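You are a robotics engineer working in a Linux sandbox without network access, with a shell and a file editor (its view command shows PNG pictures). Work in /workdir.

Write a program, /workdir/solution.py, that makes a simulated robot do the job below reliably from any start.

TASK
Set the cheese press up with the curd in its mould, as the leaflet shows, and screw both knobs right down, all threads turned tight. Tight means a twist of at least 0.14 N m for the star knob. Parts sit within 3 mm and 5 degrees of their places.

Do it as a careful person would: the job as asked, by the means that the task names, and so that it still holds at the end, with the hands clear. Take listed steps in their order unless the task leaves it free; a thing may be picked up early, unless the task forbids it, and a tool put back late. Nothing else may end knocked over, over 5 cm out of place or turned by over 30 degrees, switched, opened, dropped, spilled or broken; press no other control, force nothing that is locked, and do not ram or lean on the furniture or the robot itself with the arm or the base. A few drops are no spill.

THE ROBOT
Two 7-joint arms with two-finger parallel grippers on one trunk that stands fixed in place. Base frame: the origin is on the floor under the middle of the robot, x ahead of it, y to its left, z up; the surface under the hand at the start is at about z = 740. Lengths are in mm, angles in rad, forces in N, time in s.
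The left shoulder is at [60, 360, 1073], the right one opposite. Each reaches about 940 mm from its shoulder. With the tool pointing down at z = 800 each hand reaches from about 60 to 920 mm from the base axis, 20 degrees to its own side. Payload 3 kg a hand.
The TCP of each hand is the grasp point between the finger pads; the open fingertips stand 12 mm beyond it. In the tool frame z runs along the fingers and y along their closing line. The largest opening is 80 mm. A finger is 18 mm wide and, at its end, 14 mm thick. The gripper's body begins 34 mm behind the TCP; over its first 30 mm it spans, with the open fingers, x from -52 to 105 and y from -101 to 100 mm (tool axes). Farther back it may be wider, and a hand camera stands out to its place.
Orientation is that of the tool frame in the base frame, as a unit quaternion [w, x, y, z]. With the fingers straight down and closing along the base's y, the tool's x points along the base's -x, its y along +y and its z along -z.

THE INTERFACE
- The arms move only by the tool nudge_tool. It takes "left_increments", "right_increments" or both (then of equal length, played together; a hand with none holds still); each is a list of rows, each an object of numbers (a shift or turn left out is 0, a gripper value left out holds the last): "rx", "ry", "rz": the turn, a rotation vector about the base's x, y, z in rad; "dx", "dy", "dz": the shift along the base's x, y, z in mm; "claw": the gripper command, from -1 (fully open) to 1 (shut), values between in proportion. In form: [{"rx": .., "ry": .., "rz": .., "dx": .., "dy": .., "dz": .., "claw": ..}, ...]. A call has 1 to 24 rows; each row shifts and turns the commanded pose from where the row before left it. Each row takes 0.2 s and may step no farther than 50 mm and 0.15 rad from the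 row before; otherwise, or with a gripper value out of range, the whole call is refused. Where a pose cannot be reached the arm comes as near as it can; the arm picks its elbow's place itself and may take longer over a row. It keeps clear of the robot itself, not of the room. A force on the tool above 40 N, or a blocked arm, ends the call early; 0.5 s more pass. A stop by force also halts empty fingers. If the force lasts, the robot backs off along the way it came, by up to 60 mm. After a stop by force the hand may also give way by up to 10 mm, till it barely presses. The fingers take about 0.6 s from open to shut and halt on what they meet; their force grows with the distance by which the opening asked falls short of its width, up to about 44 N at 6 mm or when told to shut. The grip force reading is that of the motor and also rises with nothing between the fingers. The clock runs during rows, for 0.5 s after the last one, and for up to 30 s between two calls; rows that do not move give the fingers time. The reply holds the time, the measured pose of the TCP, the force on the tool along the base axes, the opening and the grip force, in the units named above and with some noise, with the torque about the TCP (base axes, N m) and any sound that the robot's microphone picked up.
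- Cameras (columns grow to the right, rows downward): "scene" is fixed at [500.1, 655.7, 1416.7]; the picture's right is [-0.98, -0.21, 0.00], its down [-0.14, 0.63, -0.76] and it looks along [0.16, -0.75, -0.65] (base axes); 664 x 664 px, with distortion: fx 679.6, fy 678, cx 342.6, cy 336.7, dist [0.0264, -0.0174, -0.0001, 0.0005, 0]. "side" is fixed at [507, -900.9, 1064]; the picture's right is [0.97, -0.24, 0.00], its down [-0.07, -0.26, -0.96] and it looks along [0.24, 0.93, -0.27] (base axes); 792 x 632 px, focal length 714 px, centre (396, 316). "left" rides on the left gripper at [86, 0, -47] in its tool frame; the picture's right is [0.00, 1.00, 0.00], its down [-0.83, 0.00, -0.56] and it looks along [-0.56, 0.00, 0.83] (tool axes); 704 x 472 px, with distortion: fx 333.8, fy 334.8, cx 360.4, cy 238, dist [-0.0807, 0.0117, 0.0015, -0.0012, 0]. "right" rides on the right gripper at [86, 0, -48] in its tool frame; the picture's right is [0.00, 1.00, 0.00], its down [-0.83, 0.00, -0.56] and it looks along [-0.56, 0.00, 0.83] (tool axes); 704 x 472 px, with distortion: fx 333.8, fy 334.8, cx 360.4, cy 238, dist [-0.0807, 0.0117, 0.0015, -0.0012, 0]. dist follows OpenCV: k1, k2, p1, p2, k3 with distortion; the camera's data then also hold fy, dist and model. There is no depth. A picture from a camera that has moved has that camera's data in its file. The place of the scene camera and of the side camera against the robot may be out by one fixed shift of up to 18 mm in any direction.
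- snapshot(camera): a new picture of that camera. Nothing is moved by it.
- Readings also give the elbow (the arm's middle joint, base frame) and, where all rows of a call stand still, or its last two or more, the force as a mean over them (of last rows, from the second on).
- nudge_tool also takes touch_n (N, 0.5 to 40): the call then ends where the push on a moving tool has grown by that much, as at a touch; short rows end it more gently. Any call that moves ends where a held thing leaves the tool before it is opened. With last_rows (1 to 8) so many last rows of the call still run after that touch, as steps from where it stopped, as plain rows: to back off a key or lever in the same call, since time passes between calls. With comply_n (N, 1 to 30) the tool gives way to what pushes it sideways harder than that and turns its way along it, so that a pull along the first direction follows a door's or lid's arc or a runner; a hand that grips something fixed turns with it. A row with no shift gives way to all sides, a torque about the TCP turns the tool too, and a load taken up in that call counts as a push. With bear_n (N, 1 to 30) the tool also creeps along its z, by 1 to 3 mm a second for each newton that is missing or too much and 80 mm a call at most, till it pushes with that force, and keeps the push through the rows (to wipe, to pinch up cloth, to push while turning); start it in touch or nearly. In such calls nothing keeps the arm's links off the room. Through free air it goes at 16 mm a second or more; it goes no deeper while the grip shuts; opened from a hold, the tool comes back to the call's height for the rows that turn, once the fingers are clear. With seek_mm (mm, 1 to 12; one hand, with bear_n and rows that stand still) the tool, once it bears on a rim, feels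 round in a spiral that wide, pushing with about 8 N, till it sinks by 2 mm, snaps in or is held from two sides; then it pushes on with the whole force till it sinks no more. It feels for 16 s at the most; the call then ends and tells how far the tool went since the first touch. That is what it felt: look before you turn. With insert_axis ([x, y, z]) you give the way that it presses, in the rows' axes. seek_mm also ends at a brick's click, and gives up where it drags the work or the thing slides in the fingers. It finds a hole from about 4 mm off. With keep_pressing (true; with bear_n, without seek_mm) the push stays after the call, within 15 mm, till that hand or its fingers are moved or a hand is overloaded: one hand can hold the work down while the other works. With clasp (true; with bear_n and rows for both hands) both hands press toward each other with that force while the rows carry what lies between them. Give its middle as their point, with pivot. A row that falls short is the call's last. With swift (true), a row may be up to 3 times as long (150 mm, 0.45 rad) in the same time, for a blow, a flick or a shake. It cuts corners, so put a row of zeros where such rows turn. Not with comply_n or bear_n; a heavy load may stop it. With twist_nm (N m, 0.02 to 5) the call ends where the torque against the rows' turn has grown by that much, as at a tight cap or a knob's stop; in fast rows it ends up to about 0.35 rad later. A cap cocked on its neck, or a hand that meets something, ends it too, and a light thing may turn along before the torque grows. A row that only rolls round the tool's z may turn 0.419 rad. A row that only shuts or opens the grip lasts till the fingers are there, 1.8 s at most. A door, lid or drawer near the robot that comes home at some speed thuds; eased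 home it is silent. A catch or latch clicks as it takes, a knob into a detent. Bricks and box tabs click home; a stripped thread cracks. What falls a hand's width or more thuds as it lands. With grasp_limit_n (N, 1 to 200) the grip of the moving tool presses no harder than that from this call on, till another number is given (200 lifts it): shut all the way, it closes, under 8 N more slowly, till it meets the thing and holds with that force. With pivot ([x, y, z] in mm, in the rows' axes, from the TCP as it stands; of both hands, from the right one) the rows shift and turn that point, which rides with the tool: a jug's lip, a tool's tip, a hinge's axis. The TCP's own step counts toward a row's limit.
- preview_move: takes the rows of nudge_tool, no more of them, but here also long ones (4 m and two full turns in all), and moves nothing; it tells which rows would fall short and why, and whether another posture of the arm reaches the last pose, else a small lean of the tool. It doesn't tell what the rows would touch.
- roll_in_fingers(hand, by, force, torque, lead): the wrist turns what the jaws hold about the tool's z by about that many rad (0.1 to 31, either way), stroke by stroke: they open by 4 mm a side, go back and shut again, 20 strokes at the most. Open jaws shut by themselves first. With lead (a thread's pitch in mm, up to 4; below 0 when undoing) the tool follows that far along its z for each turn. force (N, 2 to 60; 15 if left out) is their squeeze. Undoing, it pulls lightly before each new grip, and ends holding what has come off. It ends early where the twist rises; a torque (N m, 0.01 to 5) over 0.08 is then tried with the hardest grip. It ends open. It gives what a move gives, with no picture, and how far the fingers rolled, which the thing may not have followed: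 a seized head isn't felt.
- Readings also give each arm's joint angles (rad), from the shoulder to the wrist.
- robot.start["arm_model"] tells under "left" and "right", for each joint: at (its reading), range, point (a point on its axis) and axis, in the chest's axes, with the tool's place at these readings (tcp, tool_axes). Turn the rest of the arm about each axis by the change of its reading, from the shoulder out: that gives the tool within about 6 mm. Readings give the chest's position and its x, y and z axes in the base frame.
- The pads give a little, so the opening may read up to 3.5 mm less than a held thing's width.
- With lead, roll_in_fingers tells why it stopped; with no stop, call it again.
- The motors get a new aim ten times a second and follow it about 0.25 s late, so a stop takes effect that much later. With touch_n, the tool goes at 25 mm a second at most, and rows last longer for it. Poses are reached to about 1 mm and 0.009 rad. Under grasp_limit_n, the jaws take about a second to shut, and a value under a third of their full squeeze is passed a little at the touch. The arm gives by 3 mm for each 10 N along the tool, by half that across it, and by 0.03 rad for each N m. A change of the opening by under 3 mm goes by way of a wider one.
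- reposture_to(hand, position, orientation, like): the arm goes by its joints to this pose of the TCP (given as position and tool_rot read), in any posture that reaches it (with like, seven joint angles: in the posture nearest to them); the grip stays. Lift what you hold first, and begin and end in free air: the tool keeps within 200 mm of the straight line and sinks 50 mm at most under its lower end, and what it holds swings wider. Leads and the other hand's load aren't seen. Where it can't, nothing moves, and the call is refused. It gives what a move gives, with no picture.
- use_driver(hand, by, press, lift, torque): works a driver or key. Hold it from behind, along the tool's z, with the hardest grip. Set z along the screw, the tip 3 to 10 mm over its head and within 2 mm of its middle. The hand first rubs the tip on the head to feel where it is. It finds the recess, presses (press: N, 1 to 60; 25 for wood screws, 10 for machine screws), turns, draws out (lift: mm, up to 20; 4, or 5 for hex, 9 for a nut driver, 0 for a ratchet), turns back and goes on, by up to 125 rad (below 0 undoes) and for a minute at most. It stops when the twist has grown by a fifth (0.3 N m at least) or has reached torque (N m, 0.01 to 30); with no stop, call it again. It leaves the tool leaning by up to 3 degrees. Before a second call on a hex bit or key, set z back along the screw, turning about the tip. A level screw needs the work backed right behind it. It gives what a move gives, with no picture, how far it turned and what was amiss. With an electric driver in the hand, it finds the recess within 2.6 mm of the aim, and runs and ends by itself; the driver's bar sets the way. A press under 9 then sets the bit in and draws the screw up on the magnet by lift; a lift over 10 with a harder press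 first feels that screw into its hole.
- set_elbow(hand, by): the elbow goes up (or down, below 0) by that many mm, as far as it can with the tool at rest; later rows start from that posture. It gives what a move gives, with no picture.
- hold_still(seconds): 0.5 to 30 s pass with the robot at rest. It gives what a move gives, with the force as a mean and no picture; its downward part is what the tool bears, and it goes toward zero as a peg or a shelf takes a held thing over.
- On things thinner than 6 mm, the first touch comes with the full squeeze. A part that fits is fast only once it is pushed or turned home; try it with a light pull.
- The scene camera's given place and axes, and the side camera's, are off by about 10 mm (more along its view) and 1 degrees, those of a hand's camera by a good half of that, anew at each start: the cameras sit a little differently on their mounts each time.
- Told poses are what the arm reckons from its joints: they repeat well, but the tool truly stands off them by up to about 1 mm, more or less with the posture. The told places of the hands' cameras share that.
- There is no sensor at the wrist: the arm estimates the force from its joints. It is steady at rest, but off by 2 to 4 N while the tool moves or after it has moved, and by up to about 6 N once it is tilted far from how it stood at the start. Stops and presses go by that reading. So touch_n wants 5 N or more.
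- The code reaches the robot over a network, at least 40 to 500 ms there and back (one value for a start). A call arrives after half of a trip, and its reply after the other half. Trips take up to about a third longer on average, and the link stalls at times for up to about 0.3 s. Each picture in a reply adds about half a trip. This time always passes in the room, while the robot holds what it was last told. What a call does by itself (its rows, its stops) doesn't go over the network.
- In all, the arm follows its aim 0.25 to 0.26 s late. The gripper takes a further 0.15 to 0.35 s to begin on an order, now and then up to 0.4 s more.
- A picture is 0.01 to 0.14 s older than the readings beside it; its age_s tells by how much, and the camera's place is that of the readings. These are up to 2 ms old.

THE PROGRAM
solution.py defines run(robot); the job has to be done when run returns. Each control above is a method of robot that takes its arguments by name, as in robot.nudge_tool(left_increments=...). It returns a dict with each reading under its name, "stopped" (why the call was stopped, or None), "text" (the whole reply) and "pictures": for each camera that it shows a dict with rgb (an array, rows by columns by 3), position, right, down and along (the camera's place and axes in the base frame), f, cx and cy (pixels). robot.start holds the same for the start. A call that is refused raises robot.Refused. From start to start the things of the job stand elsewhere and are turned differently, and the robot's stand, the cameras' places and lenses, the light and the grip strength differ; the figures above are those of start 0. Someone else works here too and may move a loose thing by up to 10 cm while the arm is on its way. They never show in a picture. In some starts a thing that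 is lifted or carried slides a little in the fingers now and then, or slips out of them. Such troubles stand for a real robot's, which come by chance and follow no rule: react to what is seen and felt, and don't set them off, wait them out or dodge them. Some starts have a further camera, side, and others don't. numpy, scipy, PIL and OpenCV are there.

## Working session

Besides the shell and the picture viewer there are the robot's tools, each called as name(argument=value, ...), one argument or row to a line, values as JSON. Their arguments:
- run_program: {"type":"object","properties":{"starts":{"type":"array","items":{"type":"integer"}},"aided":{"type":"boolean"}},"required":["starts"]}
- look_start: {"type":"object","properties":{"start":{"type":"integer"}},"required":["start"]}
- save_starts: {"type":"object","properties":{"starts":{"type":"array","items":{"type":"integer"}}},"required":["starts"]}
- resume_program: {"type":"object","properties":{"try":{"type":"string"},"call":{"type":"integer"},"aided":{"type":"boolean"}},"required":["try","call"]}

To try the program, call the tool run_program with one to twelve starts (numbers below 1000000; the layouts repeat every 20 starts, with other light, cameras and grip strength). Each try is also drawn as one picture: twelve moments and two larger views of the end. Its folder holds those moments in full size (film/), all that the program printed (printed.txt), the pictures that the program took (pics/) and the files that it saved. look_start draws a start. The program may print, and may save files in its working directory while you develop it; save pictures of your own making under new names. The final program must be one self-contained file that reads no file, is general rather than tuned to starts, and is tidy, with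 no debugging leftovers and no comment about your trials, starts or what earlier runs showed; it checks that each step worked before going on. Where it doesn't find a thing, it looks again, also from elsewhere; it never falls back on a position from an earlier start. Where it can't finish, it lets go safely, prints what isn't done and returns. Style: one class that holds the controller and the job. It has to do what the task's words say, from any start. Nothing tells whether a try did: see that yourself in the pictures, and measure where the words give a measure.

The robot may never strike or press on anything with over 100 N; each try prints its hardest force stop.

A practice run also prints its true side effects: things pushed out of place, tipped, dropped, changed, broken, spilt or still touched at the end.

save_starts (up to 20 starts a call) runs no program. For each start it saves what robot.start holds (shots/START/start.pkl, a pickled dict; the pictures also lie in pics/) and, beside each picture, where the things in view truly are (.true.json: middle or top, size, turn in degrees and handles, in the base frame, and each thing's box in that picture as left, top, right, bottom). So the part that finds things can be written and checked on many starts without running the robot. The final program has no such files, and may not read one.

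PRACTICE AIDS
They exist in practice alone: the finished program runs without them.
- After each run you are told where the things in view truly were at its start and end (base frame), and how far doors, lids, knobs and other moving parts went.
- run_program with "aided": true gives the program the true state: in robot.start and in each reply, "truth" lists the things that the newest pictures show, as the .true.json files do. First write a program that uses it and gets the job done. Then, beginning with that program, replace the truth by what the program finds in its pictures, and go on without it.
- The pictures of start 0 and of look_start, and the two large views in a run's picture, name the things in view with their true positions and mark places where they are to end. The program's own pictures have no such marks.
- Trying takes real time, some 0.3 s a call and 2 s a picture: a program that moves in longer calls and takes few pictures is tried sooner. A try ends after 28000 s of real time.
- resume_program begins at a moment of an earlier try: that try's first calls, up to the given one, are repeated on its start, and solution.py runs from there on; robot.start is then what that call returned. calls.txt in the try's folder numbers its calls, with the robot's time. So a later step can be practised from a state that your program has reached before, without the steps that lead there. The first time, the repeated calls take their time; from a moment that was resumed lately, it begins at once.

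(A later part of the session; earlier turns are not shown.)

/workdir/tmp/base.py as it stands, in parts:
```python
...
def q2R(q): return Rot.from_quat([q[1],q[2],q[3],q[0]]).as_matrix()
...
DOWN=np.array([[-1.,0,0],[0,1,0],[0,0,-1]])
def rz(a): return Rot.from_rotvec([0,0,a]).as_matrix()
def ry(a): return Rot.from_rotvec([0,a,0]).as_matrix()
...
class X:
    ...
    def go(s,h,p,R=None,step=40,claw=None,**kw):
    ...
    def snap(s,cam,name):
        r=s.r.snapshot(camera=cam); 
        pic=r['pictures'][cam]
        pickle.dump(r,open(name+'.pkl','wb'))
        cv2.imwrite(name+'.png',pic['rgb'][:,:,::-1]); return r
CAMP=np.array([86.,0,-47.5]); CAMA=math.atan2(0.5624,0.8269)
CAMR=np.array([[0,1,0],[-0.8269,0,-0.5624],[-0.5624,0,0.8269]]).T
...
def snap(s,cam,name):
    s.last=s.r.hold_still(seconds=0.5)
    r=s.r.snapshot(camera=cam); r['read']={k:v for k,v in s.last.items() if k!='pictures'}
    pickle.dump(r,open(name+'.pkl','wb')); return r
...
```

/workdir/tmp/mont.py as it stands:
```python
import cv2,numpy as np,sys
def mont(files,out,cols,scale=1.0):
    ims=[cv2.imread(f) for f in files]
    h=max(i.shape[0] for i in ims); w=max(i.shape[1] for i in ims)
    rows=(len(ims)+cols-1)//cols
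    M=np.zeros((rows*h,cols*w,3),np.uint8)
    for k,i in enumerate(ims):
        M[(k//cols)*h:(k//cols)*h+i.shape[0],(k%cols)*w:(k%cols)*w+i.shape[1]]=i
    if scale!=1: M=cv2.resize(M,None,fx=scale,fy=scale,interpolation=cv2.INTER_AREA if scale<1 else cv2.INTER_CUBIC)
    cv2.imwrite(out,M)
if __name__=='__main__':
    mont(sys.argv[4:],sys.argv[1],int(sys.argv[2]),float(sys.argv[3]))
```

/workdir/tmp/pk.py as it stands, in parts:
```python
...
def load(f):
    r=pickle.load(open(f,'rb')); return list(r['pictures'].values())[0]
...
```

View /workdir/tmp/m1.png

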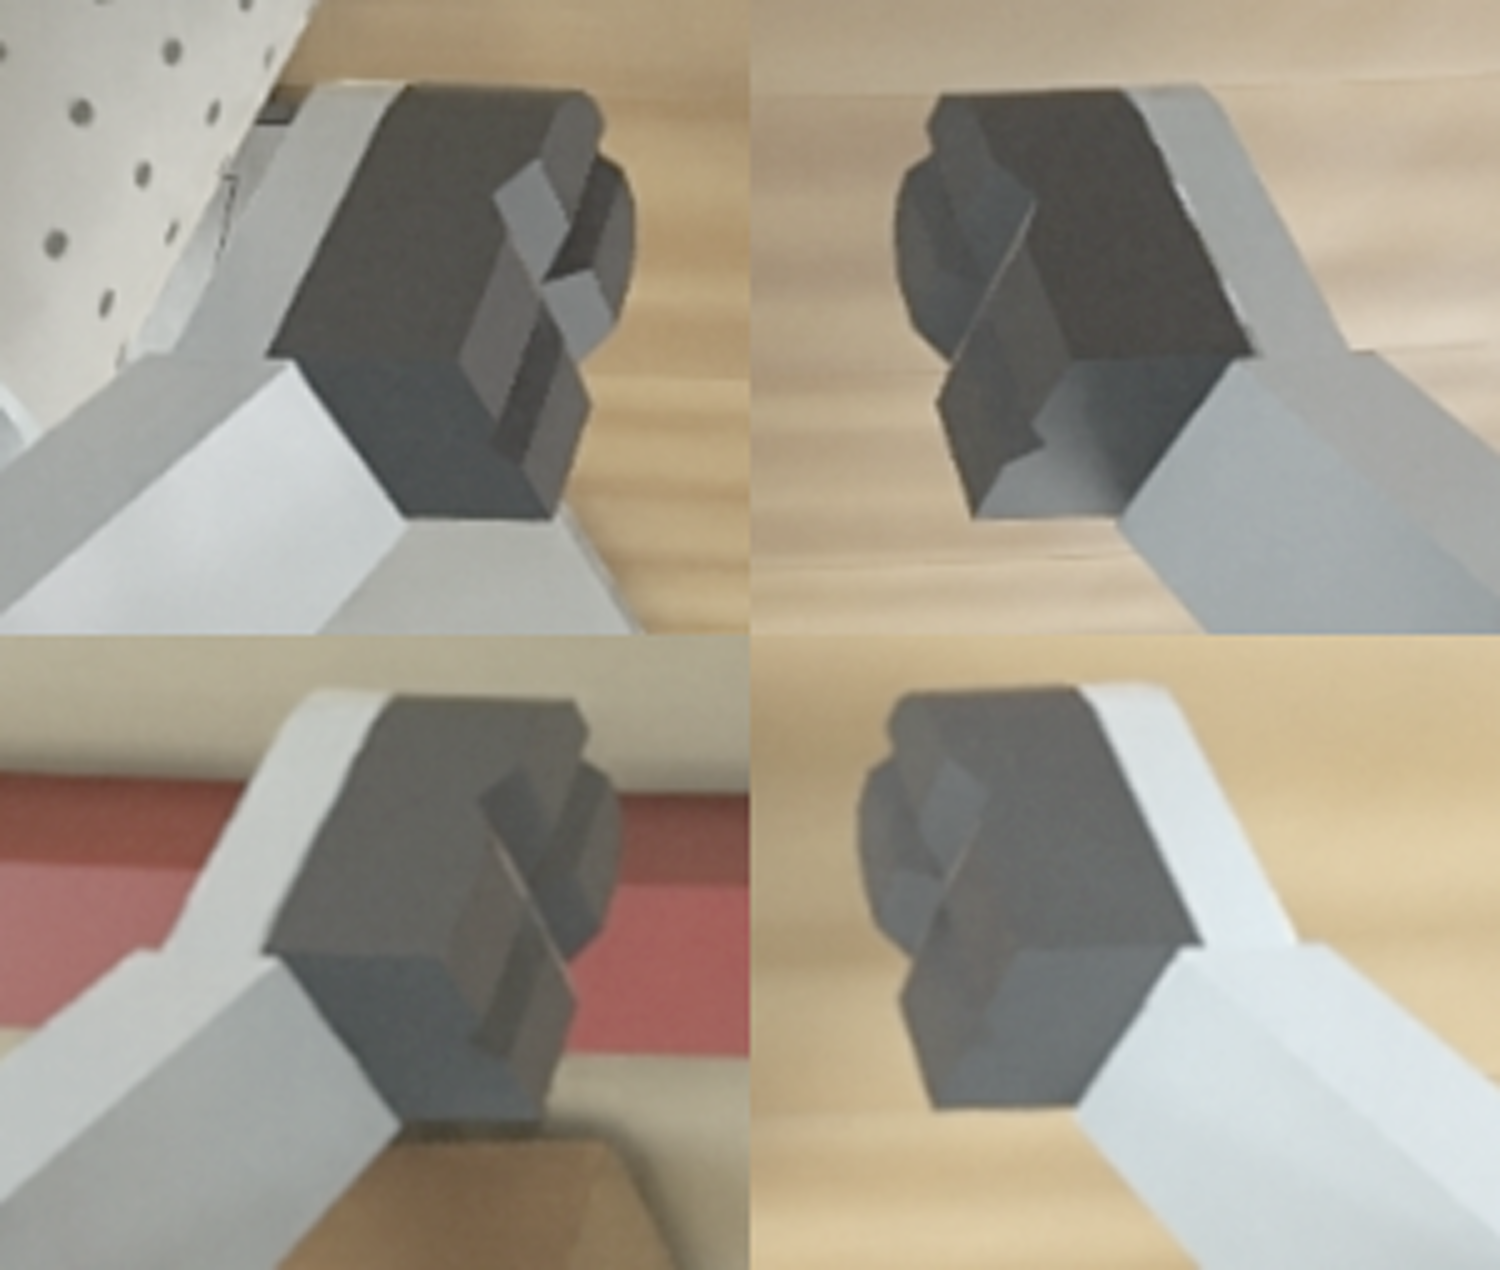

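```bash
cd /workdir; cat > tmp/c.py <<'E'
import sys; sys.path.insert(0,'tmp')
from base import *
np.set_printoptions(suppress=True,precision=3,linewidth=200)
for s in range(20):
    st=pickle.load(open(f'shots/{s}/start.pkl','rb'))
    for h in ['left','right']:
        p=st['pictures'][h]; R=q2R(st[h+'_tool_rot']); t=np.array(st[h+'_position'])
        if h=='left' or s<3: print(s,h,R.T@(p['position']-t),R.T@p['along'],p['rgb'].shape,p['f'],p.get('fy'),p['cx'],p['cy'],p.get('dist'),p.get('model'),st['arm_model'][h]['point'][0],np.array(st['arm_model'][h]['range'][6]))
E
python3 tmp/c.py; python3 tmp/mont.py tmp/m1.png 3 0.8 $(for s in 1 2 3 4 5 6 7 8 9 10 11 12; do echo shots/$s/pics/000_$( [ $((s%2)) = 0 ] && echo left || echo right).png; done)
```

```text
0 left [ 84.5   1.2 -48.8] [-0.562  0.002  0.827] (472, 704, 3) 333.8 334.8 360.4 238.0 [-0.081  0.012  0.002 -0.001  0.   ] radial [60.0, 360.0, 0.0] [-3.648  2.077]
0 right [ 84.8   0.2 -47.9] [-0.563  0.001  0.827] (472, 704, 3) 333.8 334.8 360.4 238.0 [-0.081  0.012  0.002 -0.001  0.   ] radial [60.0, -360.0, 0.0] [-3.648  2.077]
1 left [ 87.6  -0.9 -48.5] [-0.563 -0.001  0.827] (472, 704, 3) 333.8 334.8 360.4 238.0 [-0.081  0.012  0.002 -0.001  0.   ] radial [60.0, 360.0, 0.0] [-3.648  2.077]
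1 right [ 86.2    -0.028 -48.   ] [-0.562 -0.002  0.827] (472, 704, 3) 333.8 334.8 360.4 238.0 [-0.081  0.012  0.002 -0.001  0.   ] radial [60.0, -360.0, 0.0] [-3.648  2.077]
2 left [ 86.3  -1.3 -48.9] [-0.562 -0.001  0.827] (472, 704, 3) 333.8 334.8 360.4 238.0 [-0.081  0.012  0.002 -0.001  0.   ] radial [60.0, 360.0, 0.0] [-3.648  2.077]
2 right [ 86.199  -0.472 -47.9  ] [-0.562 -0.     0.827] (472, 704, 3) 333.8 334.8 360.4 238.0 [-0.081  0.012  0.002 -0.001  0.   ] radial [60.0, -360.0, 0.0] [-3.648  2.077]
3 left [ 87.3    -0.075 -48.8  ] [-0.563 -0.001  0.827] (472, 704, 3) 333.8 334.8 360.4 238.0 [-0.081  0.012  0.002 -0.001  0.   ] radial [60.0, 360.0, 0.0] [-3.648  2.077]
4 left [ 87.203  -0.525 -49.075] [-0.563 -0.001  0.827] (472, 704, 3) 333.8 334.8 360.4 238.0 [-0.081  0.012  0.002 -0.001  0.   ] radial [60.0, 360.0, 0.0] [-3.648  2.077]
5 left [ 87.5  -0.3 -48.7] [-0.563  0.     0.827] (472, 704, 3) 333.8 334.8 360.4 238.0 [-0.081  0.012  0.002 -0.001  0.   ] radial [60.0, 360.0, 0.0] [-3.648  2.077]
6 left [ 84.403   0.1   -48.669] [-0.56   0.     0.829] (472, 704, 3) 333.8 334.8 360.4 238.0 [-0.081  0.012  0.002 -0.001  0.   ] radial [60.0, 360.0, 0.0] [-3.648  2.077]
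7 left [ 85.094  -1.27  -48.33 ] [-0.565 -0.     0.825] (472, 704, 3) 333.8 334.8 360.4 238.0 [-0.081  0.012  0.002 -0.001  0.   ] radial [60.0, 360.0, 0.0] [-3.648  2.077]
8 left [ 87.6    -0.075 -48.8  ] [-0.562  0.     0.827] (472, 704, 3) 333.8 334.8 360.4 238.0 [-0.081  0.012  0.002 -0.001  0.   ] radial [60.0, 360.0, 0.0] [-3.648  2.077]
9 left [ 83.59    1.467 -46.133] [-0.561 -0.002  0.828] (472, 704, 3) 333.8 334.8 360.4 238.0 [-0.081  0.012  0.002 -0.001  0.   ] radial [60.0, 360.0, 0.0] [-3.648  2.077]
10 left [ 84.5   0.9 -48.5] [-0.563  0.     0.827] (472, 704, 3) 333.8 334.8 360.4 238.0 [-0.081  0.012  0.002 -0.001  0.   ] radial [60.0, 360.0, 0.0] [-3.648  2.077]
11 left [ 86.9  -1.  -48.5] [-0.562 -0.     0.827] (472, 704, 3) 333.8 334.8 360.4 238.0 [-0.081  0.012  0.002 -0.001  0.   ] radial [60.0, 360.0, 0.0] [-3.648  2.077]
12 left [ 87.499  -0.325 -49.225] [-0.562 -0.001  0.827] (472, 704, 3) 333.8 334.8 360.4 238.0 [-0.081  0.012  0.002 -0.001  0.   ] radial [60.0, 360.0, 0.0] [-3.648  2.077]
13 left [ 84.    0.  -49.1] [-0.562 -0.002  0.827] (472, 704, 3) 333.8 334.8 360.4 238.0 [-0.081  0.012  0.002 -0.001  0.   ] radial [60.0, 360.0, 0.0] [-3.648  2.077]
14 left [ 84.295  -0.168 -48.563] [-0.563 -0.     0.827] (472, 704, 3) 333.8 334.8 360.4 238.0 [-0.081  0.012  0.002 -0.001  0.   ] radial [60.0, 360.0, 0.0] [-3.648  2.077]
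15 left [ 87.5  -0.4 -48.5] [-0.562 -0.002  0.827] (472, 704, 3) 333.8 334.8 360.4 238.0 [-0.081  0.012  0.002 -0.001  0.   ] radial [60.0, 360.0, 0.0] [-3.648  2.077]
16 left [ 84.4   0.8 -48.5] [-0.561 -0.001  0.828] (472, 704, 3) 333.8 334.8 360.4 238.0 [-0.081  0.012  0.002 -0.001  0.   ] radial [60.0, 360.0, 0.0] [-3.648  2.077]
17 left [ 85.894  -1.572 -48.628] [-0.563  0.     0.826] (472, 704, 3) 333.8 334.8 360.4 238.0 [-0.081  0.012  0.002 -0.001  0.   ] radial [60.0, 360.0, 0.0] [-3.648  2.077]
18 left [ 87.1   0.2 -48.4] [-0.562  0.     0.827] (472, 704, 3) 333.8 334.8 360.4 238.0 [-0.081  0.012  0.002 -0.001  0.   ] radial [60.0, 360.0, 0.0] [-3.648  2.077]
19 left [ 86.7  -1.6 -49.3] [-0.562  0.001  0.827] (472, 704, 3) 333.8 334.8 360.4 238.0 [-0.081  0.012  0.002 -0.001  0.   ] radial [60.0, 360.0, 0.0] [-3.648  2.077]
```

View /workdir/tmp/m1.png

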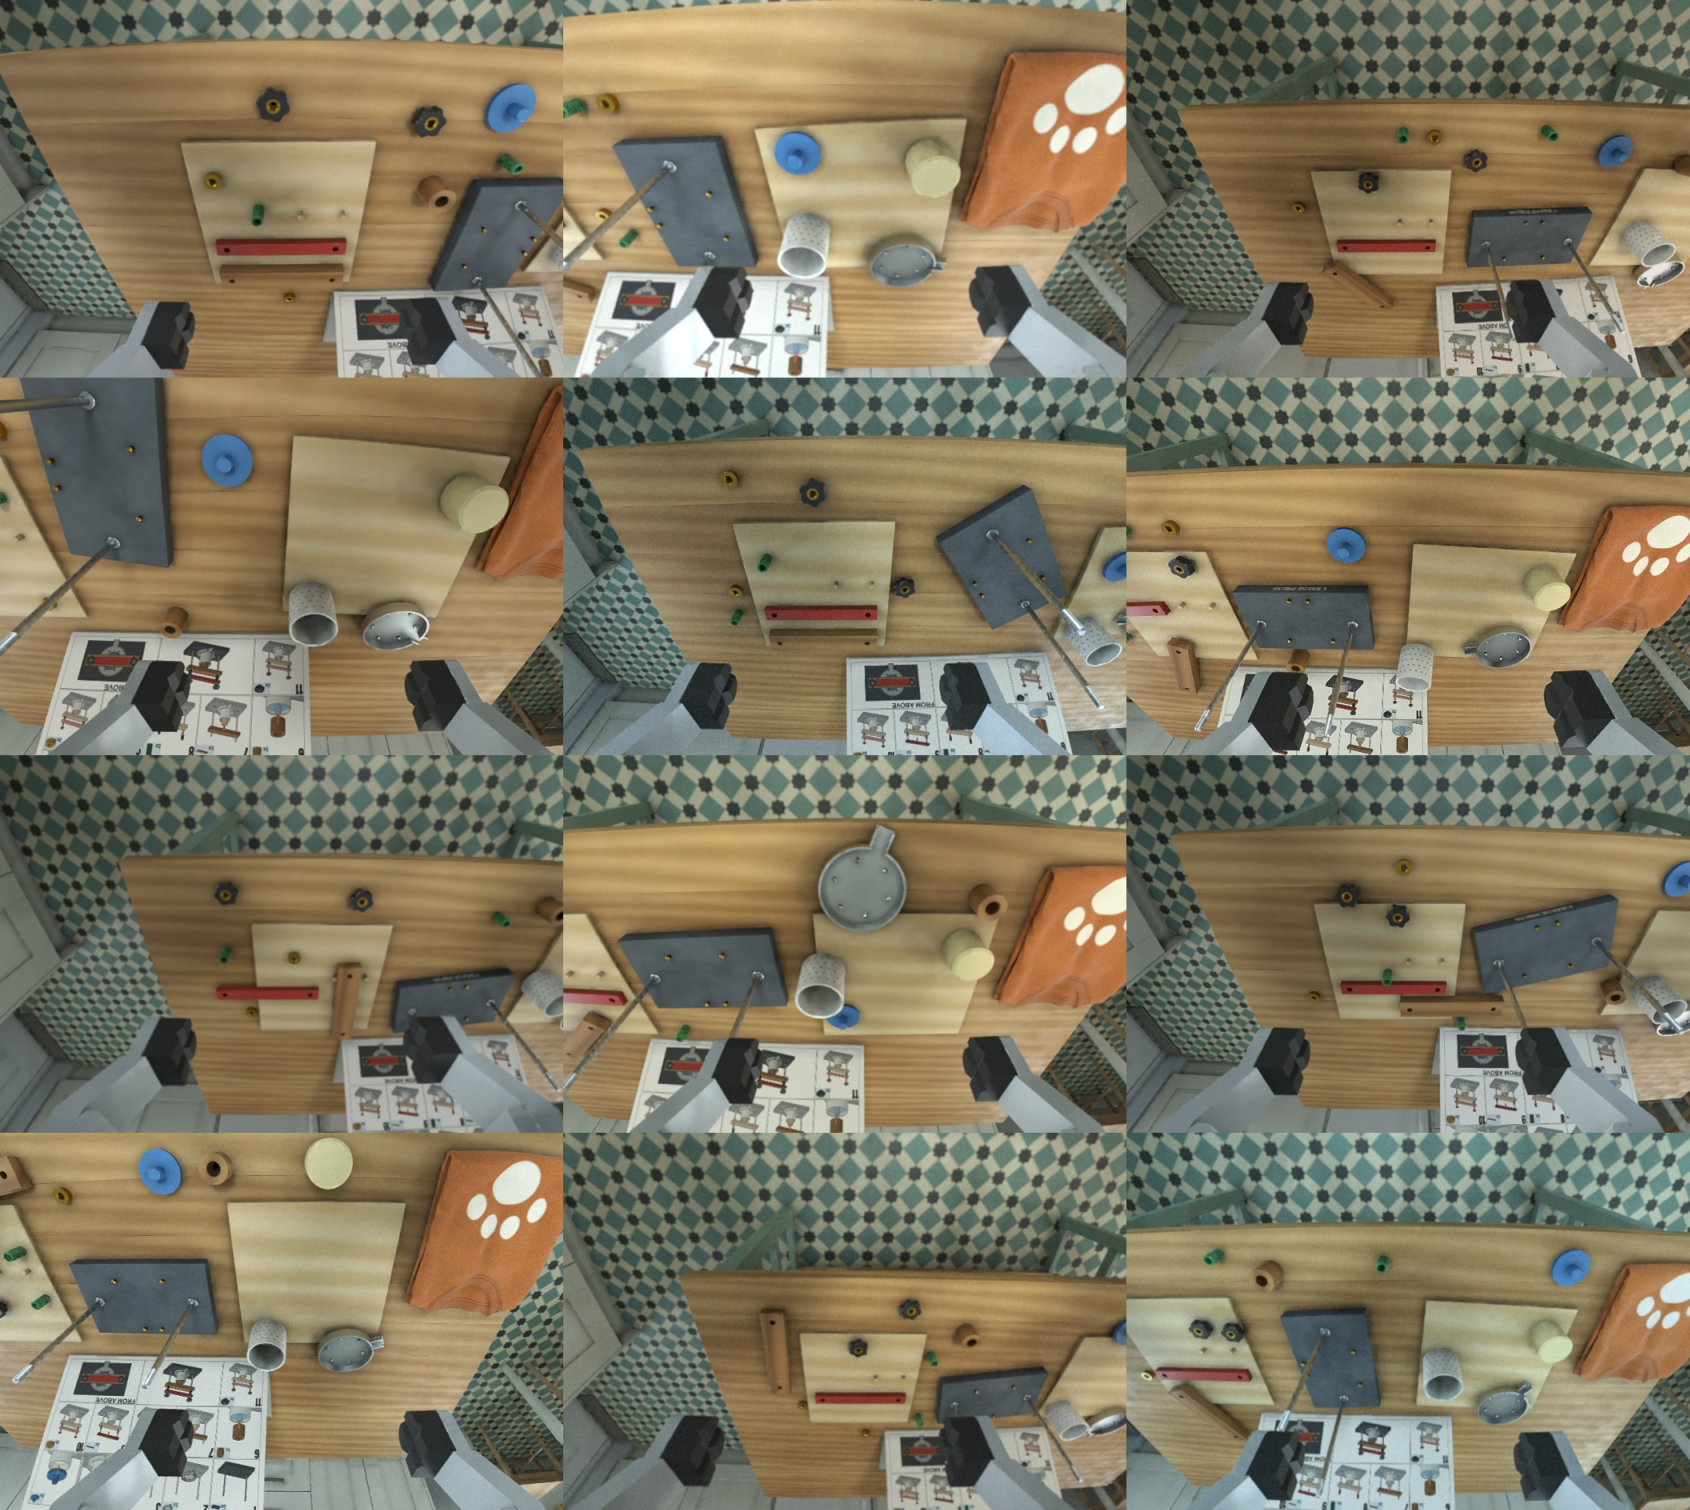

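```bash
cd /workdir; cat > tmp/c.py <<'E'
import sys,glob; sys.path.insert(0,'tmp')
from base import *
np.set_printoptions(suppress=True,precision=3,linewidth=200)
for f in sorted(glob.glob('runs/003_start0/*.pkl')):
    r=pickle.load(open(f,'rb')); h,p=list(r['pictures'].items())[0]
    if h=='side': continue
    st=r['read']; R=q2R(st[h+'_tool_rot']); t=np.array(st[h+'_position'])
    print(f[-12:],h,R.T@(p['position']-t),R.T@p['along'],R.T@p['right'],p['age_s'],st[h+'_contact_force'],st[h+'_ft_torque'])
E
python3 tmp/c.py
```

```text
t0/base0.pkl left [ 85.612   1.346 -48.77 ] [-0.563 -0.     0.826] [0.001 1.    0.001] 0.019 [-3.1, -0.1, 1.6] [0.1, -0.41, 0.15]
t0/base1.pkl left [ 86.35    1.382 -48.701] [-0.562  0.002  0.827] [ 0.001  1.    -0.001] 0.017 [-0.6, -1.0, -0.1] [0.17, -0.11, 0.08]
t0/base2.pkl left [ 84.249   1.124 -47.854] [-0.564  0.001  0.826] [ 0.001  1.    -0.   ] 0.048 [-1.8, 0.2, 0.1] [-0.06, -0.25, 0.09]
/collar0.pkl right [ 85.491   0.16  -48.151] [-0.563  0.001  0.826] [ 0.     1.    -0.001] 0.03 [-0.3, -1.1, -2.4] [0.15, -0.03, -0.05]
/collar1.pkl right [ 85.156   0.229 -47.148] [-0.564  0.001  0.826] [-0.     1.    -0.002] 0.024 [-1.6, 0.8, -2.8] [0.0, -0.31, 0.11]
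t0/curd0.pkl left [ 84.899   1.025 -48.526] [-0.563  0.002  0.826] [ 0.001  1.    -0.001] 0.018 [-1.2, -1.5, 0.6] [0.28, -0.19, 0.03]
t0/curd1.pkl left [ 84.298   0.777 -48.081] [-0.563  0.001  0.826] [ 0.001  1.    -0.   ] 0.046 [0.4, 0.1, -1.7] [0.14, 0.0, 0.01]
t0/foll0.pkl left [ 84.604   0.987 -48.426] [-0.563  0.001  0.826] [ 0.001  1.    -0.001] 0.025 [0.9, 0.6, 0.9] [-0.01, 0.14, -0.02]
t0/foll1.pkl left [ 84.266   0.614 -48.214] [-0.563  0.001  0.826] [ 0.001  1.    -0.001] 0.046 [-1.0, -0.7, -1.3] [0.02, -0.4, 0.09]
t0/hand0.pkl left [ 85.419   1.217 -49.023] [-0.561 -0.001  0.828] [-0.002  1.    -0.   ] 0.046 [0.2, -0.7, 1.9] [0.37, 0.04, 0.11]
t0/hand1.pkl left [ 85.363   1.117 -48.941] [-0.561 -0.001  0.828] [-0.001  1.    -0.   ] 0.04 [0.2, -1.1, 2.2] [0.37, 0.05, 0.04]
t0/hand2.pkl left [ 85.419   1.117 -49.023] [-0.561 -0.001  0.828] [-0.001  1.    -0.   ] 0.043 [0.5, -0.8, 2.3] [0.3, -0.17, -0.1]
t0/hand3.pkl left [ 85.363   1.117 -48.941] [-0.561 -0.     0.828] [-0.001  1.    -0.   ] 0.038 [0.3, -0.8, 1.8] [0.39, -0.12, -0.03]
t0/hand4.pkl left [ 85.363   1.117 -48.941] [-0.561 -0.     0.828] [-0.001  1.    -0.   ] 0.049 [-0.9, -1.6, 3.3] [0.4, -0.05, -0.01]
t0/knob0.pkl right [ 84.991   0.574 -47.961] [-0.564  0.001  0.826] [-0.     1.    -0.001] 0.039 [-0.7, -0.3, -0.4] [0.06, -0.05, -0.02]
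t0/knob1.pkl right [ 84.759   0.073 -47.379] [-0.564  0.003  0.826] [ 0.     1.    -0.003] 0.037 [-4.0, 1.5, -2.6] [0.02, -0.72, 0.03]
0/mould0.pkl left [ 85.423   1.298 -48.435] [-0.563  0.002  0.827] [ 0.001  1.    -0.001] 0.044 [0.1, -1.5, -0.3] [0.21, -0.07, 0.07]
0/mould1.pkl left [ 85.022   1.461 -48.581] [-0.562 -0.     0.827] [-0.001  1.    -0.   ] 0.025 [0.5, -0.4, -1.3] [0.11, -0.11, -0.07]
rt0/oak0.pkl right [ 84.904   0.196 -47.97 ] [-0.562  0.002  0.827] [ 0.001  1.    -0.002] 0.019 [-1.4, -0.5, -2.8] [0.12, -0.21, -0.05]
rt0/oak1.pkl right [ 84.844  -0.085 -47.679] [-0.562  0.001  0.827] [ 0.001  1.    -0.001] 0.044 [0.0, 0.6, -1.8] [-0.08, -0.09, 0.05]
t0/push0.pkl left [ 84.985   1.475 -48.754] [-0.562  0.002  0.827] [ 0.001  1.    -0.002] 0.03 [-0.3, 0.3, 0.5] [-0.02, -0.03, -0.01]
t0/push1.pkl left [ 85.133   1.718 -48.652] [-0.561  0.001  0.828] [ 0.     1.    -0.002] 0.048 [0.3, 0.2, 0.8] [-0.01, 0.04, 0.09]
rt0/red0.pkl right [ 85.16    0.28  -48.164] [-0.563  0.002  0.827] [ 0.002  1.    -0.002] 0.041 [-1.9, -1.2, -1.7] [0.15, 0.0, -0.14]
rt0/red1.pkl right [ 84.948   0.329 -47.386] [-0.562  0.001  0.827] [ 0.001  1.    -0.001] 0.018 [-2.5, 0.6, -1.7] [0.05, -0.43, 0.08]
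rt0/rod0.pkl left [ 84.7   1.1 -48.5] [-0.563  0.001  0.826] [ 0.     1.    -0.001] 0.039 [-0.4, -0.9, 0.0] [0.19, -0.03, 0.16]
rt0/rod1.pkl left [ 84.298   1.072 -47.608] [-0.564  0.001  0.826] [ 0.     1.    -0.001] 0.033 [0.1, 0.5, -1.5] [0.12, -0.09, -0.12]
t0/tray0.pkl left [ 85.018   1.147 -48.941] [-0.563  0.001  0.826] [ 0.     1.    -0.001] 0.016 [-1.0, -0.8, -0.2] [0.08, -0.19, 0.11]
t0/tray1.pkl left [ 84.498   1.163 -48.496] [-0.563  0.001  0.827] [ 0.     1.    -0.001] 0.024 [-1.1, -0.1, -0.5] [0.1, -0.1, 0.03]
t0/tray2.pkl left [ 84.207   0.947 -48.041] [-0.563  0.001  0.826] [-0.     1.    -0.001] 0.046 [-0.6, -0.8, -0.4] [0.15, -0.13, -0.03]
t0/tray3.pkl left [ 83.829  -0.638 -48.046] [-0.564  0.001  0.826] [0.003 1.    0.001] 0.034 [-0.7, 1.0, 1.0] [-0.16, -0.12, 0.05]
```

```bash
cd /workdir
cat tmp/base.py > solution.py; cat >> solution.py <<'E'
def run(robot):
    x=X(robot)
    def view(h,c,yaw,tilt,name):
        R=rz(yaw)@ry(tilt)@DOWN; p=np.array(c,float)-R@CAMP
        r=x.go(h,p,R); e=np.linalg.norm(p-r[h+'_position'])
        if e>3: print(name,'short',e)
        x.snap(h,name)
    x.go('right',[520,-450,1040])
    for h,s in (('left',1),('right',-1)):
        view(h,(590,10*s,1090),0.35*s,0.3,h+'0')
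        view(h,(600,230*s,1090),-0.6*s,0.3,h+'1')
        view(h,(730,300*s,1040),0,0.12,h+'2')
        view(h,(600,460*s,1090),0,0.3,h+'3')
        x.go(h,[520,470*s,1040],DOWN,claw=0.6)
        x.snap(h,h+'4')
        x.go(h,[520,470*s,1040],DOWN,claw=-1)
E
```

```text
(no output)
```

run_program(
  starts=[0,1,2,3],
)

```text
start 0: the program ran to its end; ended at 48 s after 33 calls; force stops 0; side effects: none; picture: runs/004_start0/film.png
truly, at the start (base frame, mm): cheese press base middle [603.0, -19.0, 843.0], turned 90.0 degrees; whey tray middle [799.0, 290.0, 757.0], turned -92.0 degrees; cheese mould middle [858.0, 148.0, 780.0], turned 25.0 degrees; fresh curd middle [676.0, 321.0, 772.0], turned -92.0 degrees; cheese follower middle [568.0, 177.0, 754.0], turned -90.0 degrees; pusher block middle [797.0, 57.0, 757.0], turned -50.0 degrees; oak pressure bar middle [922.0, -325.0, 755.0], turned -175.0 degrees; red cross bar middle [785.0, -315.0, 754.0], turned -90.0 degrees; press spring middle [836.0, -440.0, 755.0], turned -116.0 degrees; brass collar middle [672.0, -203.0, 752.0], turned -93.0 degrees; press spring middle [565.0, -230.0, 755.0], turned 175.0 degrees; brass collar middle [718.0, -263.0, 752.0], turned 156.0 degrees; star knob middle [570.0, -176.0, 749.0], turned -163.0 degrees; star knob middle [611.0, -274.0, 750.0], turned 174.0 degrees; press spring board middle [750.0, -315.0, 750.0], turned -90.0 degrees; cheese mould board middle [749.0, 237.0, 744.0], turned -92.0 degrees
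truly, at the end (base frame, mm): cheese press base middle [603.0, -19.0, 843.0], turned 90.0 degrees; whey tray middle [799.0, 290.0, 757.0], turned -92.0 degrees; cheese mould middle [858.0, 148.0, 780.0], turned 25.0 degrees; fresh curd middle [676.0, 321.0, 772.0], turned -92.0 degrees; cheese follower middle [568.0, 177.0, 754.0], turned -90.0 degrees; pusher block middle [797.0, 57.0, 757.0], turned -50.0 degrees; oak pressure bar middle [922.0, -325.0, 755.0], turned -175.0 degrees; red cross bar middle [785.0, -315.0, 754.0], turned -90.0 degrees; press spring middle [836.0, -440.0, 755.0], turned -116.0 degrees; brass collar middle [672.0, -203.0, 752.0], turned -93.0 degrees; press spring middle [565.0, -230.0, 755.0], turned 175.0 degrees; brass collar middle [718.0, -263.0, 752.0], turned 156.0 degrees; star knob middle [570.0, -176.0, 749.0], turned -163.0 degrees; star knob middle [611.0, -274.0, 750.0], turned 174.0 degrees; orange t-shirt middle [671.0, 511.0, 751.0], its own corners (two of the hem, then the upper outer ends) [[790.0, 535.0, 753.0], [788.0, 469.0, 749.0], [702.0, 441.0, 749.0], [703.0, 584.0, 751.0]], the middle of its top edge [796.0, 514.0, 748.0], 27% lying open; press spring board middle [750.0, -315.0, 750.0], turned -90.0 degrees

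start 1: the program ran to its end; ended at 47 s after 33 calls; force stops 0; side effects: none; picture: runs/004_start1/film.png
truly, at the start (base frame, mm): cheese press base middle [783.0, 14.0, 843.0], turned -179.0 degrees; whey tray middle [771.0, 318.0, 757.0], turned -45.0 degrees; cheese mould middle [815.0, 181.0, 780.0], turned -93.0 degrees; fresh curd middle [571.0, 251.0, 764.0], turned 115.0 degrees; cheese follower middle [578.0, -47.0, 754.0], turned 118.0 degrees; pusher block middle [689.0, -111.0, 757.0], turned 110.0 degrees; oak pressure bar middle [850.0, -315.0, 757.0], turned -90.0 degrees; red cross bar middle [785.0, -315.0, 754.0], turned -90.0 degrees; press spring middle [645.0, -22.0, 755.0], turned -15.0 degrees; brass collar middle [928.0, -303.0, 744.0], turned 11.0 degrees; press spring middle [716.0, -344.0, 763.0], turned 10.0 degrees; brass collar middle [669.0, -398.0, 752.0], turned -95.0 degrees; star knob middle [594.0, -146.0, 749.0], turned -174.0 degrees; star knob middle [576.0, -319.0, 749.0], turned -135.0 degrees; press spring board middle [750.0, -315.0, 750.0], turned -90.0 degrees; cheese mould board middle [753.0, 254.0, 744.0], turned -93.0 degrees
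truly, at the end (base frame, mm): cheese press base middle [783.0, 14.0, 843.0], turned -179.0 degrees; whey tray middle [771.0, 318.0, 757.0], turned -45.0 degrees; cheese mould middle [815.0, 181.0, 780.0], turned -93.0 degrees; fresh curd middle [571.0, 251.0, 764.0], turned 115.0 degrees; cheese follower middle [578.0, -47.0, 754.0], turned 118.0 degrees; pusher block middle [689.0, -111.0, 757.0], turned 110.0 degrees; oak pressure bar middle [850.0, -315.0, 757.0], turned -90.0 degrees; red cross bar middle [785.0, -315.0, 754.0], turned -90.0 degrees; press spring middle [645.0, -22.0, 755.0], turned -15.0 degrees; brass collar middle [928.0, -303.0, 744.0], turned 11.0 degrees; press spring middle [716.0, -344.0, 763.0], turned 10.0 degrees; brass collar middle [669.0, -398.0, 752.0], turned -95.0 degrees; star knob middle [594.0, -146.0, 749.0], turned -174.0 degrees; star knob middle [576.0, -319.0, 749.0], turned -135.0 degrees; orange t-shirt middle [670.0, 511.0, 751.0], its own corners (two of the hem, then the upper outer ends) [[790.0, 535.0, 753.0], [788.0, 470.0, 749.0], [702.0, 441.0, 749.0], [703.0, 584.0, 751.0]], the middle of its top edge [795.0, 514.0, 748.0], 27% lying open; press spring board middle [750.0, -315.0, 750.0], turned -90.0 degrees

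start 2: the program ran to its end; ended at 41 s after 33 calls; force stops 0; side effects: none; picture: runs/004_start2/film.png
truly, at the start (base frame, mm): cheese press base middle [761.0, 24.0, 843.0], turned 0.0 degrees; whey tray middle [868.0, 339.0, 757.0], turned 172.0 degrees; cheese mould middle [801.0, 182.0, 780.0], turned 150.0 degrees; fresh curd middle [683.0, 342.0, 772.0], turned -87.0 degrees; cheese follower middle [673.0, 183.0, 762.0], turned 14.0 degrees; pusher block middle [624.0, -162.0, 757.0], turned 148.0 degrees; oak pressure bar middle [947.0, -380.0, 749.0], turned -115.0 degrees; red cross bar middle [785.0, -315.0, 754.0], turned -90.0 degrees; press spring middle [816.0, -110.0, 755.0], turned 129.0 degrees; brass collar middle [605.0, -40.0, 744.0], turned -111.0 degrees; press spring middle [605.0, -81.0, 755.0], turned 8.0 degrees; brass collar middle [777.0, -140.0, 744.0], turned 169.0 degrees; star knob middle [565.0, -256.0, 749.0], turned 144.0 degrees; star knob middle [650.0, -396.0, 757.0], turned -27.0 degrees; cheese mould board middle [761.0, 264.0, 744.0], turned -87.0 degrees; orange t-shirt middle [671.0, 511.0, 751.0], its own corners (two of the hem, then the upper outer ends) [[790.0, 535.0, 753.0], [788.0, 469.0, 749.0], [702.0, 441.0, 749.0], [703.0, 584.0, 751.0]], the middle of its top edge [796.0, 514.0, 748.0], 27% lying open
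truly, at the end (base frame, mm): cheese press base middle [761.0, 24.0, 843.0], turned 0.0 degrees; whey tray middle [868.0, 339.0, 757.0], turned 172.0 degrees; cheese mould middle [801.0, 182.0, 780.0], turned 150.0 degrees; fresh curd middle [683.0, 342.0, 772.0], turned -87.0 degrees; cheese follower middle [673.0, 183.0, 762.0], turned 14.0 degrees; pusher block middle [624.0, -162.0, 757.0], turned 148.0 degrees; oak pressure bar middle [947.0, -380.0, 749.0], turned -115.0 degrees; red cross bar middle [785.0, -315.0, 754.0], turned -90.0 degrees; press spring middle [816.0, -110.0, 755.0], turned 129.0 degrees; brass collar middle [605.0, -40.0, 744.0], turned -111.0 degrees; press spring middle [605.0, -81.0, 755.0], turned 8.0 degrees; brass collar middle [777.0, -140.0, 744.0], turned 169.0 degrees; star knob middle [565.0, -256.0, 749.0], turned 144.0 degrees; star knob middle [650.0, -396.0, 757.0], turned -27.0 degrees; orange t-shirt middle [671.0, 511.0, 751.0], its own corners (two of the hem, then the upper outer ends) [[790.0, 535.0, 753.0], [788.0, 469.0, 749.0], [702.0, 441.0, 749.0], [703.0, 584.0, 751.0]], the middle of its top edge [796.0, 514.0, 748.0], 27% lying open; press spring board middle [750.0, -315.0, 750.0], turned -90.0 degrees

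start 3: the program ran to its end; ended at 42 s after 33 calls; force stops 0; side effects: none; picture: runs/004_start3/film.png
truly, at the start (base frame, mm): cheese press base middle [771.0, -96.0, 843.0], turned -89.0 degrees; whey tray middle [898.0, 259.0, 755.0], turned 102.0 degrees; cheese mould middle [766.0, 143.0, 780.0], turned -9.0 degrees; fresh curd middle [568.0, 303.0, 764.0], turned 74.0 degrees; cheese follower middle [587.0, 16.0, 754.0], turned -153.0 degrees; pusher block middle [604.0, 160.0, 762.0], turned -50.0 degrees; oak pressure bar middle [919.0, -434.0, 755.0], turned -147.0 degrees; red cross bar middle [785.0, -367.0, 754.0], turned -90.0 degrees; press spring middle [557.0, -328.0, 755.0], turned 67.0 degrees; brass collar middle [564.0, -281.0, 744.0], turned 110.0 degrees; press spring middle [553.0, -110.0, 755.0], turned 147.0 degrees; brass collar middle [696.0, -521.0, 744.0], turned -107.0 degrees; star knob middle [601.0, -215.0, 749.0], turned -147.0 degrees; star knob middle [635.0, -386.0, 757.0], turned -36.0 degrees; press spring board middle [750.0, -367.0, 750.0], turned -90.0 degrees
truly, at the end (base frame, mm): cheese press base middle [771.0, -96.0, 843.0], turned -89.0 degrees; whey tray middle [898.0, 259.0, 755.0], turned 102.0 degrees; cheese mould middle [766.0, 143.0, 780.0], turned -9.0 degrees; fresh curd middle [568.0, 303.0, 764.0], turned 74.0 degrees; cheese follower middle [587.0, 16.0, 754.0], turned -153.0 degrees; pusher block middle [604.0, 160.0, 762.0], turned -50.0 degrees; oak pressure bar middle [919.0, -434.0, 755.0], turned -147.0 degrees; red cross bar middle [785.0, -367.0, 754.0], turned -90.0 degrees; press spring middle [557.0, -328.0, 755.0], turned 67.0 degrees; brass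 collar middle [564.0, -281.0, 744.0], turned 110.0 degrees; press spring middle [553.0, -110.0, 755.0], turned 147.0 degrees; brass collar middle [696.0, -521.0, 744.0], turned -107.0 degrees; star knob middle [601.0, -215.0, 749.0], turned -147.0 degrees; star knob middle [635.0, -386.0, 757.0], turned -36.0 degrees; orange t-shirt middle [671.0, 461.0, 751.0], its own corners (two of the hem, then the upper outer ends) [[790.0, 485.0, 753.0], [788.0, 419.0, 749.0], [702.0, 391.0, 749.0], [703.0, 534.0, 751.0]], the middle of its top edge [796.0, 464.0, 748.0], 27% lying open; press spring board middle [750.0, -367.0, 750.0], turned -90.0 degrees
```

```bash
cd /workdir; ls runs
```

```text
002_start0
003_start0
004_start0
004_start1
004_start2
004_start3
```

```bash
cd /workdir; cat > tmp/ba.py <<'E'
import sys,glob,itertools; sys.path.insert(0,'tmp')
from base import *
from scipy.optimize import least_squares
np.set_printoptions(suppress=True,precision=3,linewidth=200)
def loadv(f):
    r=pickle.load(open(f,'rb')); h,p=list(r['pictures'].items())[0]
    if h=='side': return None
    st=r['read']
    Rc=np.array([p['right'],p['down'],p['along']]).T; u,_,vt=np.linalg.svd(Rc); Rc=u@vt
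    return dict(h=h,rgb=p['rgb'],Rc=Rc,c=np.array(p['position']),t=np.array(st[h+'_position']),R=Rc@CAMR.T,K=np.array([[p['f'],0,p['cx']],[0,p['fy'],p['cy']],[0,0,1]]),D=np.array(p['dist']),w=st[h+'_grip_width'],f=f)
def matches(V):
    sift=cv2.SIFT_create(4000,contrastThreshold=0.02); F=[]
    for v in V:
        m=np.full(v['rgb'].shape[:2],255,np.uint8); m[335:]=0
        k,d=sift.detectAndCompute(cv2.resize(cv2.cvtColor(v['rgb'],cv2.COLOR_RGB2GRAY),None,fx=1,fy=1),m)
        u=np.array([q.pt for q in k])-0.25
        n=cv2.undistortPointsIter(u.reshape(-1,1,2),v['K'],v['D'],None,None,(3,30,1e-9)).reshape(-1,2)
        F.append((np.c_[n,np.ones(len(n))],d))
    M=[]
    for i,j in itertools.combinations(range(len(V)),2):
        if np.linalg.norm(V[i]['c']-V[j]['c'])<30: continue
        mm=cv2.BFMatcher().knnMatch(F[i][1],F[j][1],2)
        g=[(a.queryIdx,a.trainIdx) for a,b in mm if a.distance<0.72*b.distance]
        if len(g)<8: continue
        g=np.array(g); a=F[i][0][g[:,0]]; b=F[j][0][g[:,1]]
        e=epi(a,b,V[i]['Rc'],V[i]['c'],V[j]['Rc'],V[j]['c']); ok=abs(e)<12
        if ok.sum()>=10: M.append((i,j,a[ok][:150],b[ok][:150]))
    return M
def epi(a,b,R1,c1,R2,c2):
    A=a@R1.T; B=b@R2.T; t=c2-c1; t=t/np.linalg.norm(t)
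    n1=np.cross(t,A); n2=np.cross(t,B)
    return 334*np.einsum('ij,ij->i',n1,B)/np.sqrt(((n1@R2)[:,:2]**2).sum(1)+((n2@R1)[:,:2]**2).sum(1))
def cams(V,x,al,per):
    out=[]
    for k,v in enumerate(V):
        d=v['c']-v['t']-v['R']@CAMP
        c=v['t']+v['R']@(CAMP+x[:3])+al*d; R=v['R']@Rot.from_rotvec(x[3:6]/1000).as_matrix()@CAMR
        if per: e=x[6+6*k:12+6*k]; c=c+e[:3]; R=Rot.from_rotvec(e[3:]/1000).as_matrix()@R
        out.append((R,c))
    return out
def solve(V,M,al,per,x0=None):
    def f(x,sc):
        C=cams(V,x,al,per); e=np.concatenate([epi(a,b,*C[i],*C[j]) for i,j,a,b in M])
        return np.r_[np.sign(e)*sc*np.sqrt(np.log1p((e/sc)**2))/0.4, x[6:]/np.tile([.4,.4,.4,.8,.8,.8],len(V))[:len(x)-6]]
    x=np.zeros(6+6*len(V)*per)
    if x0 is not None: x[:6]=x0[:6]
    for sc in ((3,1,0.5) if x0 is None else (1,0.5)): r=least_squares(f,x,args=(sc,),max_nfev=15); x=r.x
    return x,r.cost
if __name__=='__main__':
  for s in range(4):
    A=[v for v in map(loadv,sorted(glob.glob(f'runs/004_start{s}/*.pkl')+(glob.glob('runs/003_start0/*.pkl') if s==0 else []))) if v and not any(k in v['f'] for k in ('hand1','hand2','hand3','hand4'))]
    for h in ('left','right'):
        V=[v for v in A if v['h']==h]; M=matches(V); print(s,h,len(V),len(M),sum(len(m[2]) for m in M))
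        for al in (-1,0,1,2):
            x,c=solve(V,M,al,0); print('  al',al,x,round(c))
        if s==0:
          for al in (0,1):
            x2,c=solve(V,M,al,1,x); print('  per',al,x2[:6],round(c),x2[6:].reshape(-1,6).std(0))
            pickle.dump((x2,[v['f'] for v in V],cams(V,x2,al,1)),open(f'tmp/ba_{h}{al}.pkl','wb'))
E
time python3 tmp/ba.py
```

```text
0 left 23 39 1073
  al -1 [ 0.756  0.429  2.196 -3.795 -3.354 -7.535] 1254
  al 0 [ 0.856 -0.514  2.202 -4.606 -3.272 -7.33 ] 1243
  al 1 [ 1.739 -0.318  2.311 -4.325 -3.984 -7.039] 1250
  al 2 [ 2.047 -0.427  2.436 -4.323 -4.154 -6.717] 1263
  per 0 [ 1.289 -0.067  3.142 -3.935 -3.751 -8.334] 1167 [0.232 0.231 0.172 0.284 0.346 0.336]
  per 1 [ 1.844 -0.209  3.132 -4.271 -4.05  -8.174] 1167 [0.212 0.222 0.202 0.274 0.375 0.344]
0 right 13 17 475
  al -1 [ 1.527  2.334  2.212 -5.43  -6.881  1.12 ] 459
  al 0 [ 1.482  2.205  1.64  -5.633 -6.795  1.269] 450
  al 1 [ 1.433  2.145  1.116 -5.749 -6.854  1.475] 446
  al 2 [ 1.301  2.054  0.552 -5.937 -6.618  1.607] 451
  per 0 [ 2.29   2.47   0.701 -5.159 -6.658 -0.416] 422 [0.14  0.176 0.139 0.291 0.272 0.304]
  per 1 [ 2.355  2.454  0.498 -5.252 -6.796 -0.228] 423 [0.167 0.139 0.157 0.272 0.278 0.299]
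1 left 5 7 223
  al -1 [ -3.034   1.635 -10.014   6.426   4.112  -1.647] 189
  al 0 [ -2.991   1.553 -11.602   6.299   3.683  -1.726] 184
  al 1 [ -3.047   1.472 -13.05    6.171   3.184  -1.831] 181
  al 2 [ -3.028   1.39  -14.725   6.051   2.737  -1.92 ] 182
1 right 5 7 271
  al -1 [ 5.605 -2.619  3.324 -8.584 -2.818  5.395] 240
  al 0 [ 5.579 -2.7    2.216 -8.612 -2.467  5.713] 235
  al 1 [ 5.699 -2.786  0.98  -8.645 -2.269  6.007] 232
  al 2 [ 6.011 -2.872 -0.273 -8.654 -2.446  6.268] 231
2 left 5 3 128
  al -1 [ -4.052  -4.54   32.977   0.485 -19.778   1.862] 112
  al 0 [ -1.739  -3.992  13.939   0.057 -19.836   3.069] 110
  al 1 [  0.736  -3.466  -5.446  -0.345 -19.877   4.216] 109
  al 2 [  3.364  -2.964 -25.119  -0.727 -19.908   5.304] 108
2 right 5 8 324
  al -1 [ 0.027 -3.011 -7.953 -6.07   4.169  8.991] 356
  al 0 [-0.179 -2.495 -7.321 -5.458  4.386  8.68 ] 352
  al 1 [-0.347 -2.419 -6.187 -5.282  4.555  8.364] 349
  al 2 [-0.474 -2.387 -4.966 -5.136  4.644  8.035] 346
3 left 5 6 217
  al -1 [-1.59   0.949  3.459  1.929  0.273 -9.373] 191
  al 0 [-1.323  0.849  1.859  1.856  0.622 -9.411] 191
  al 1 [-1.262  0.76   0.763  1.781  0.939 -9.435] 191
  al 2 [-1.37   0.68   0.102  1.701  1.206 -9.444] 191
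3 right 5 8 297
  al -1 [ 9.248  2.406 -7.355 -8.053 -9.226  3.987] 301
  al 0 [ 9.28   2.327 -7.425 -7.861 -9.44   3.284] 300
  al 1 [ 9.372  2.263 -7.419 -7.646 -9.772  2.573] 300
  al 2 [  9.499   2.214  -7.309  -7.407 -10.179   1.849] 301
real	0m37.163s
user	0m51.018s
sys	0m0.417s
```

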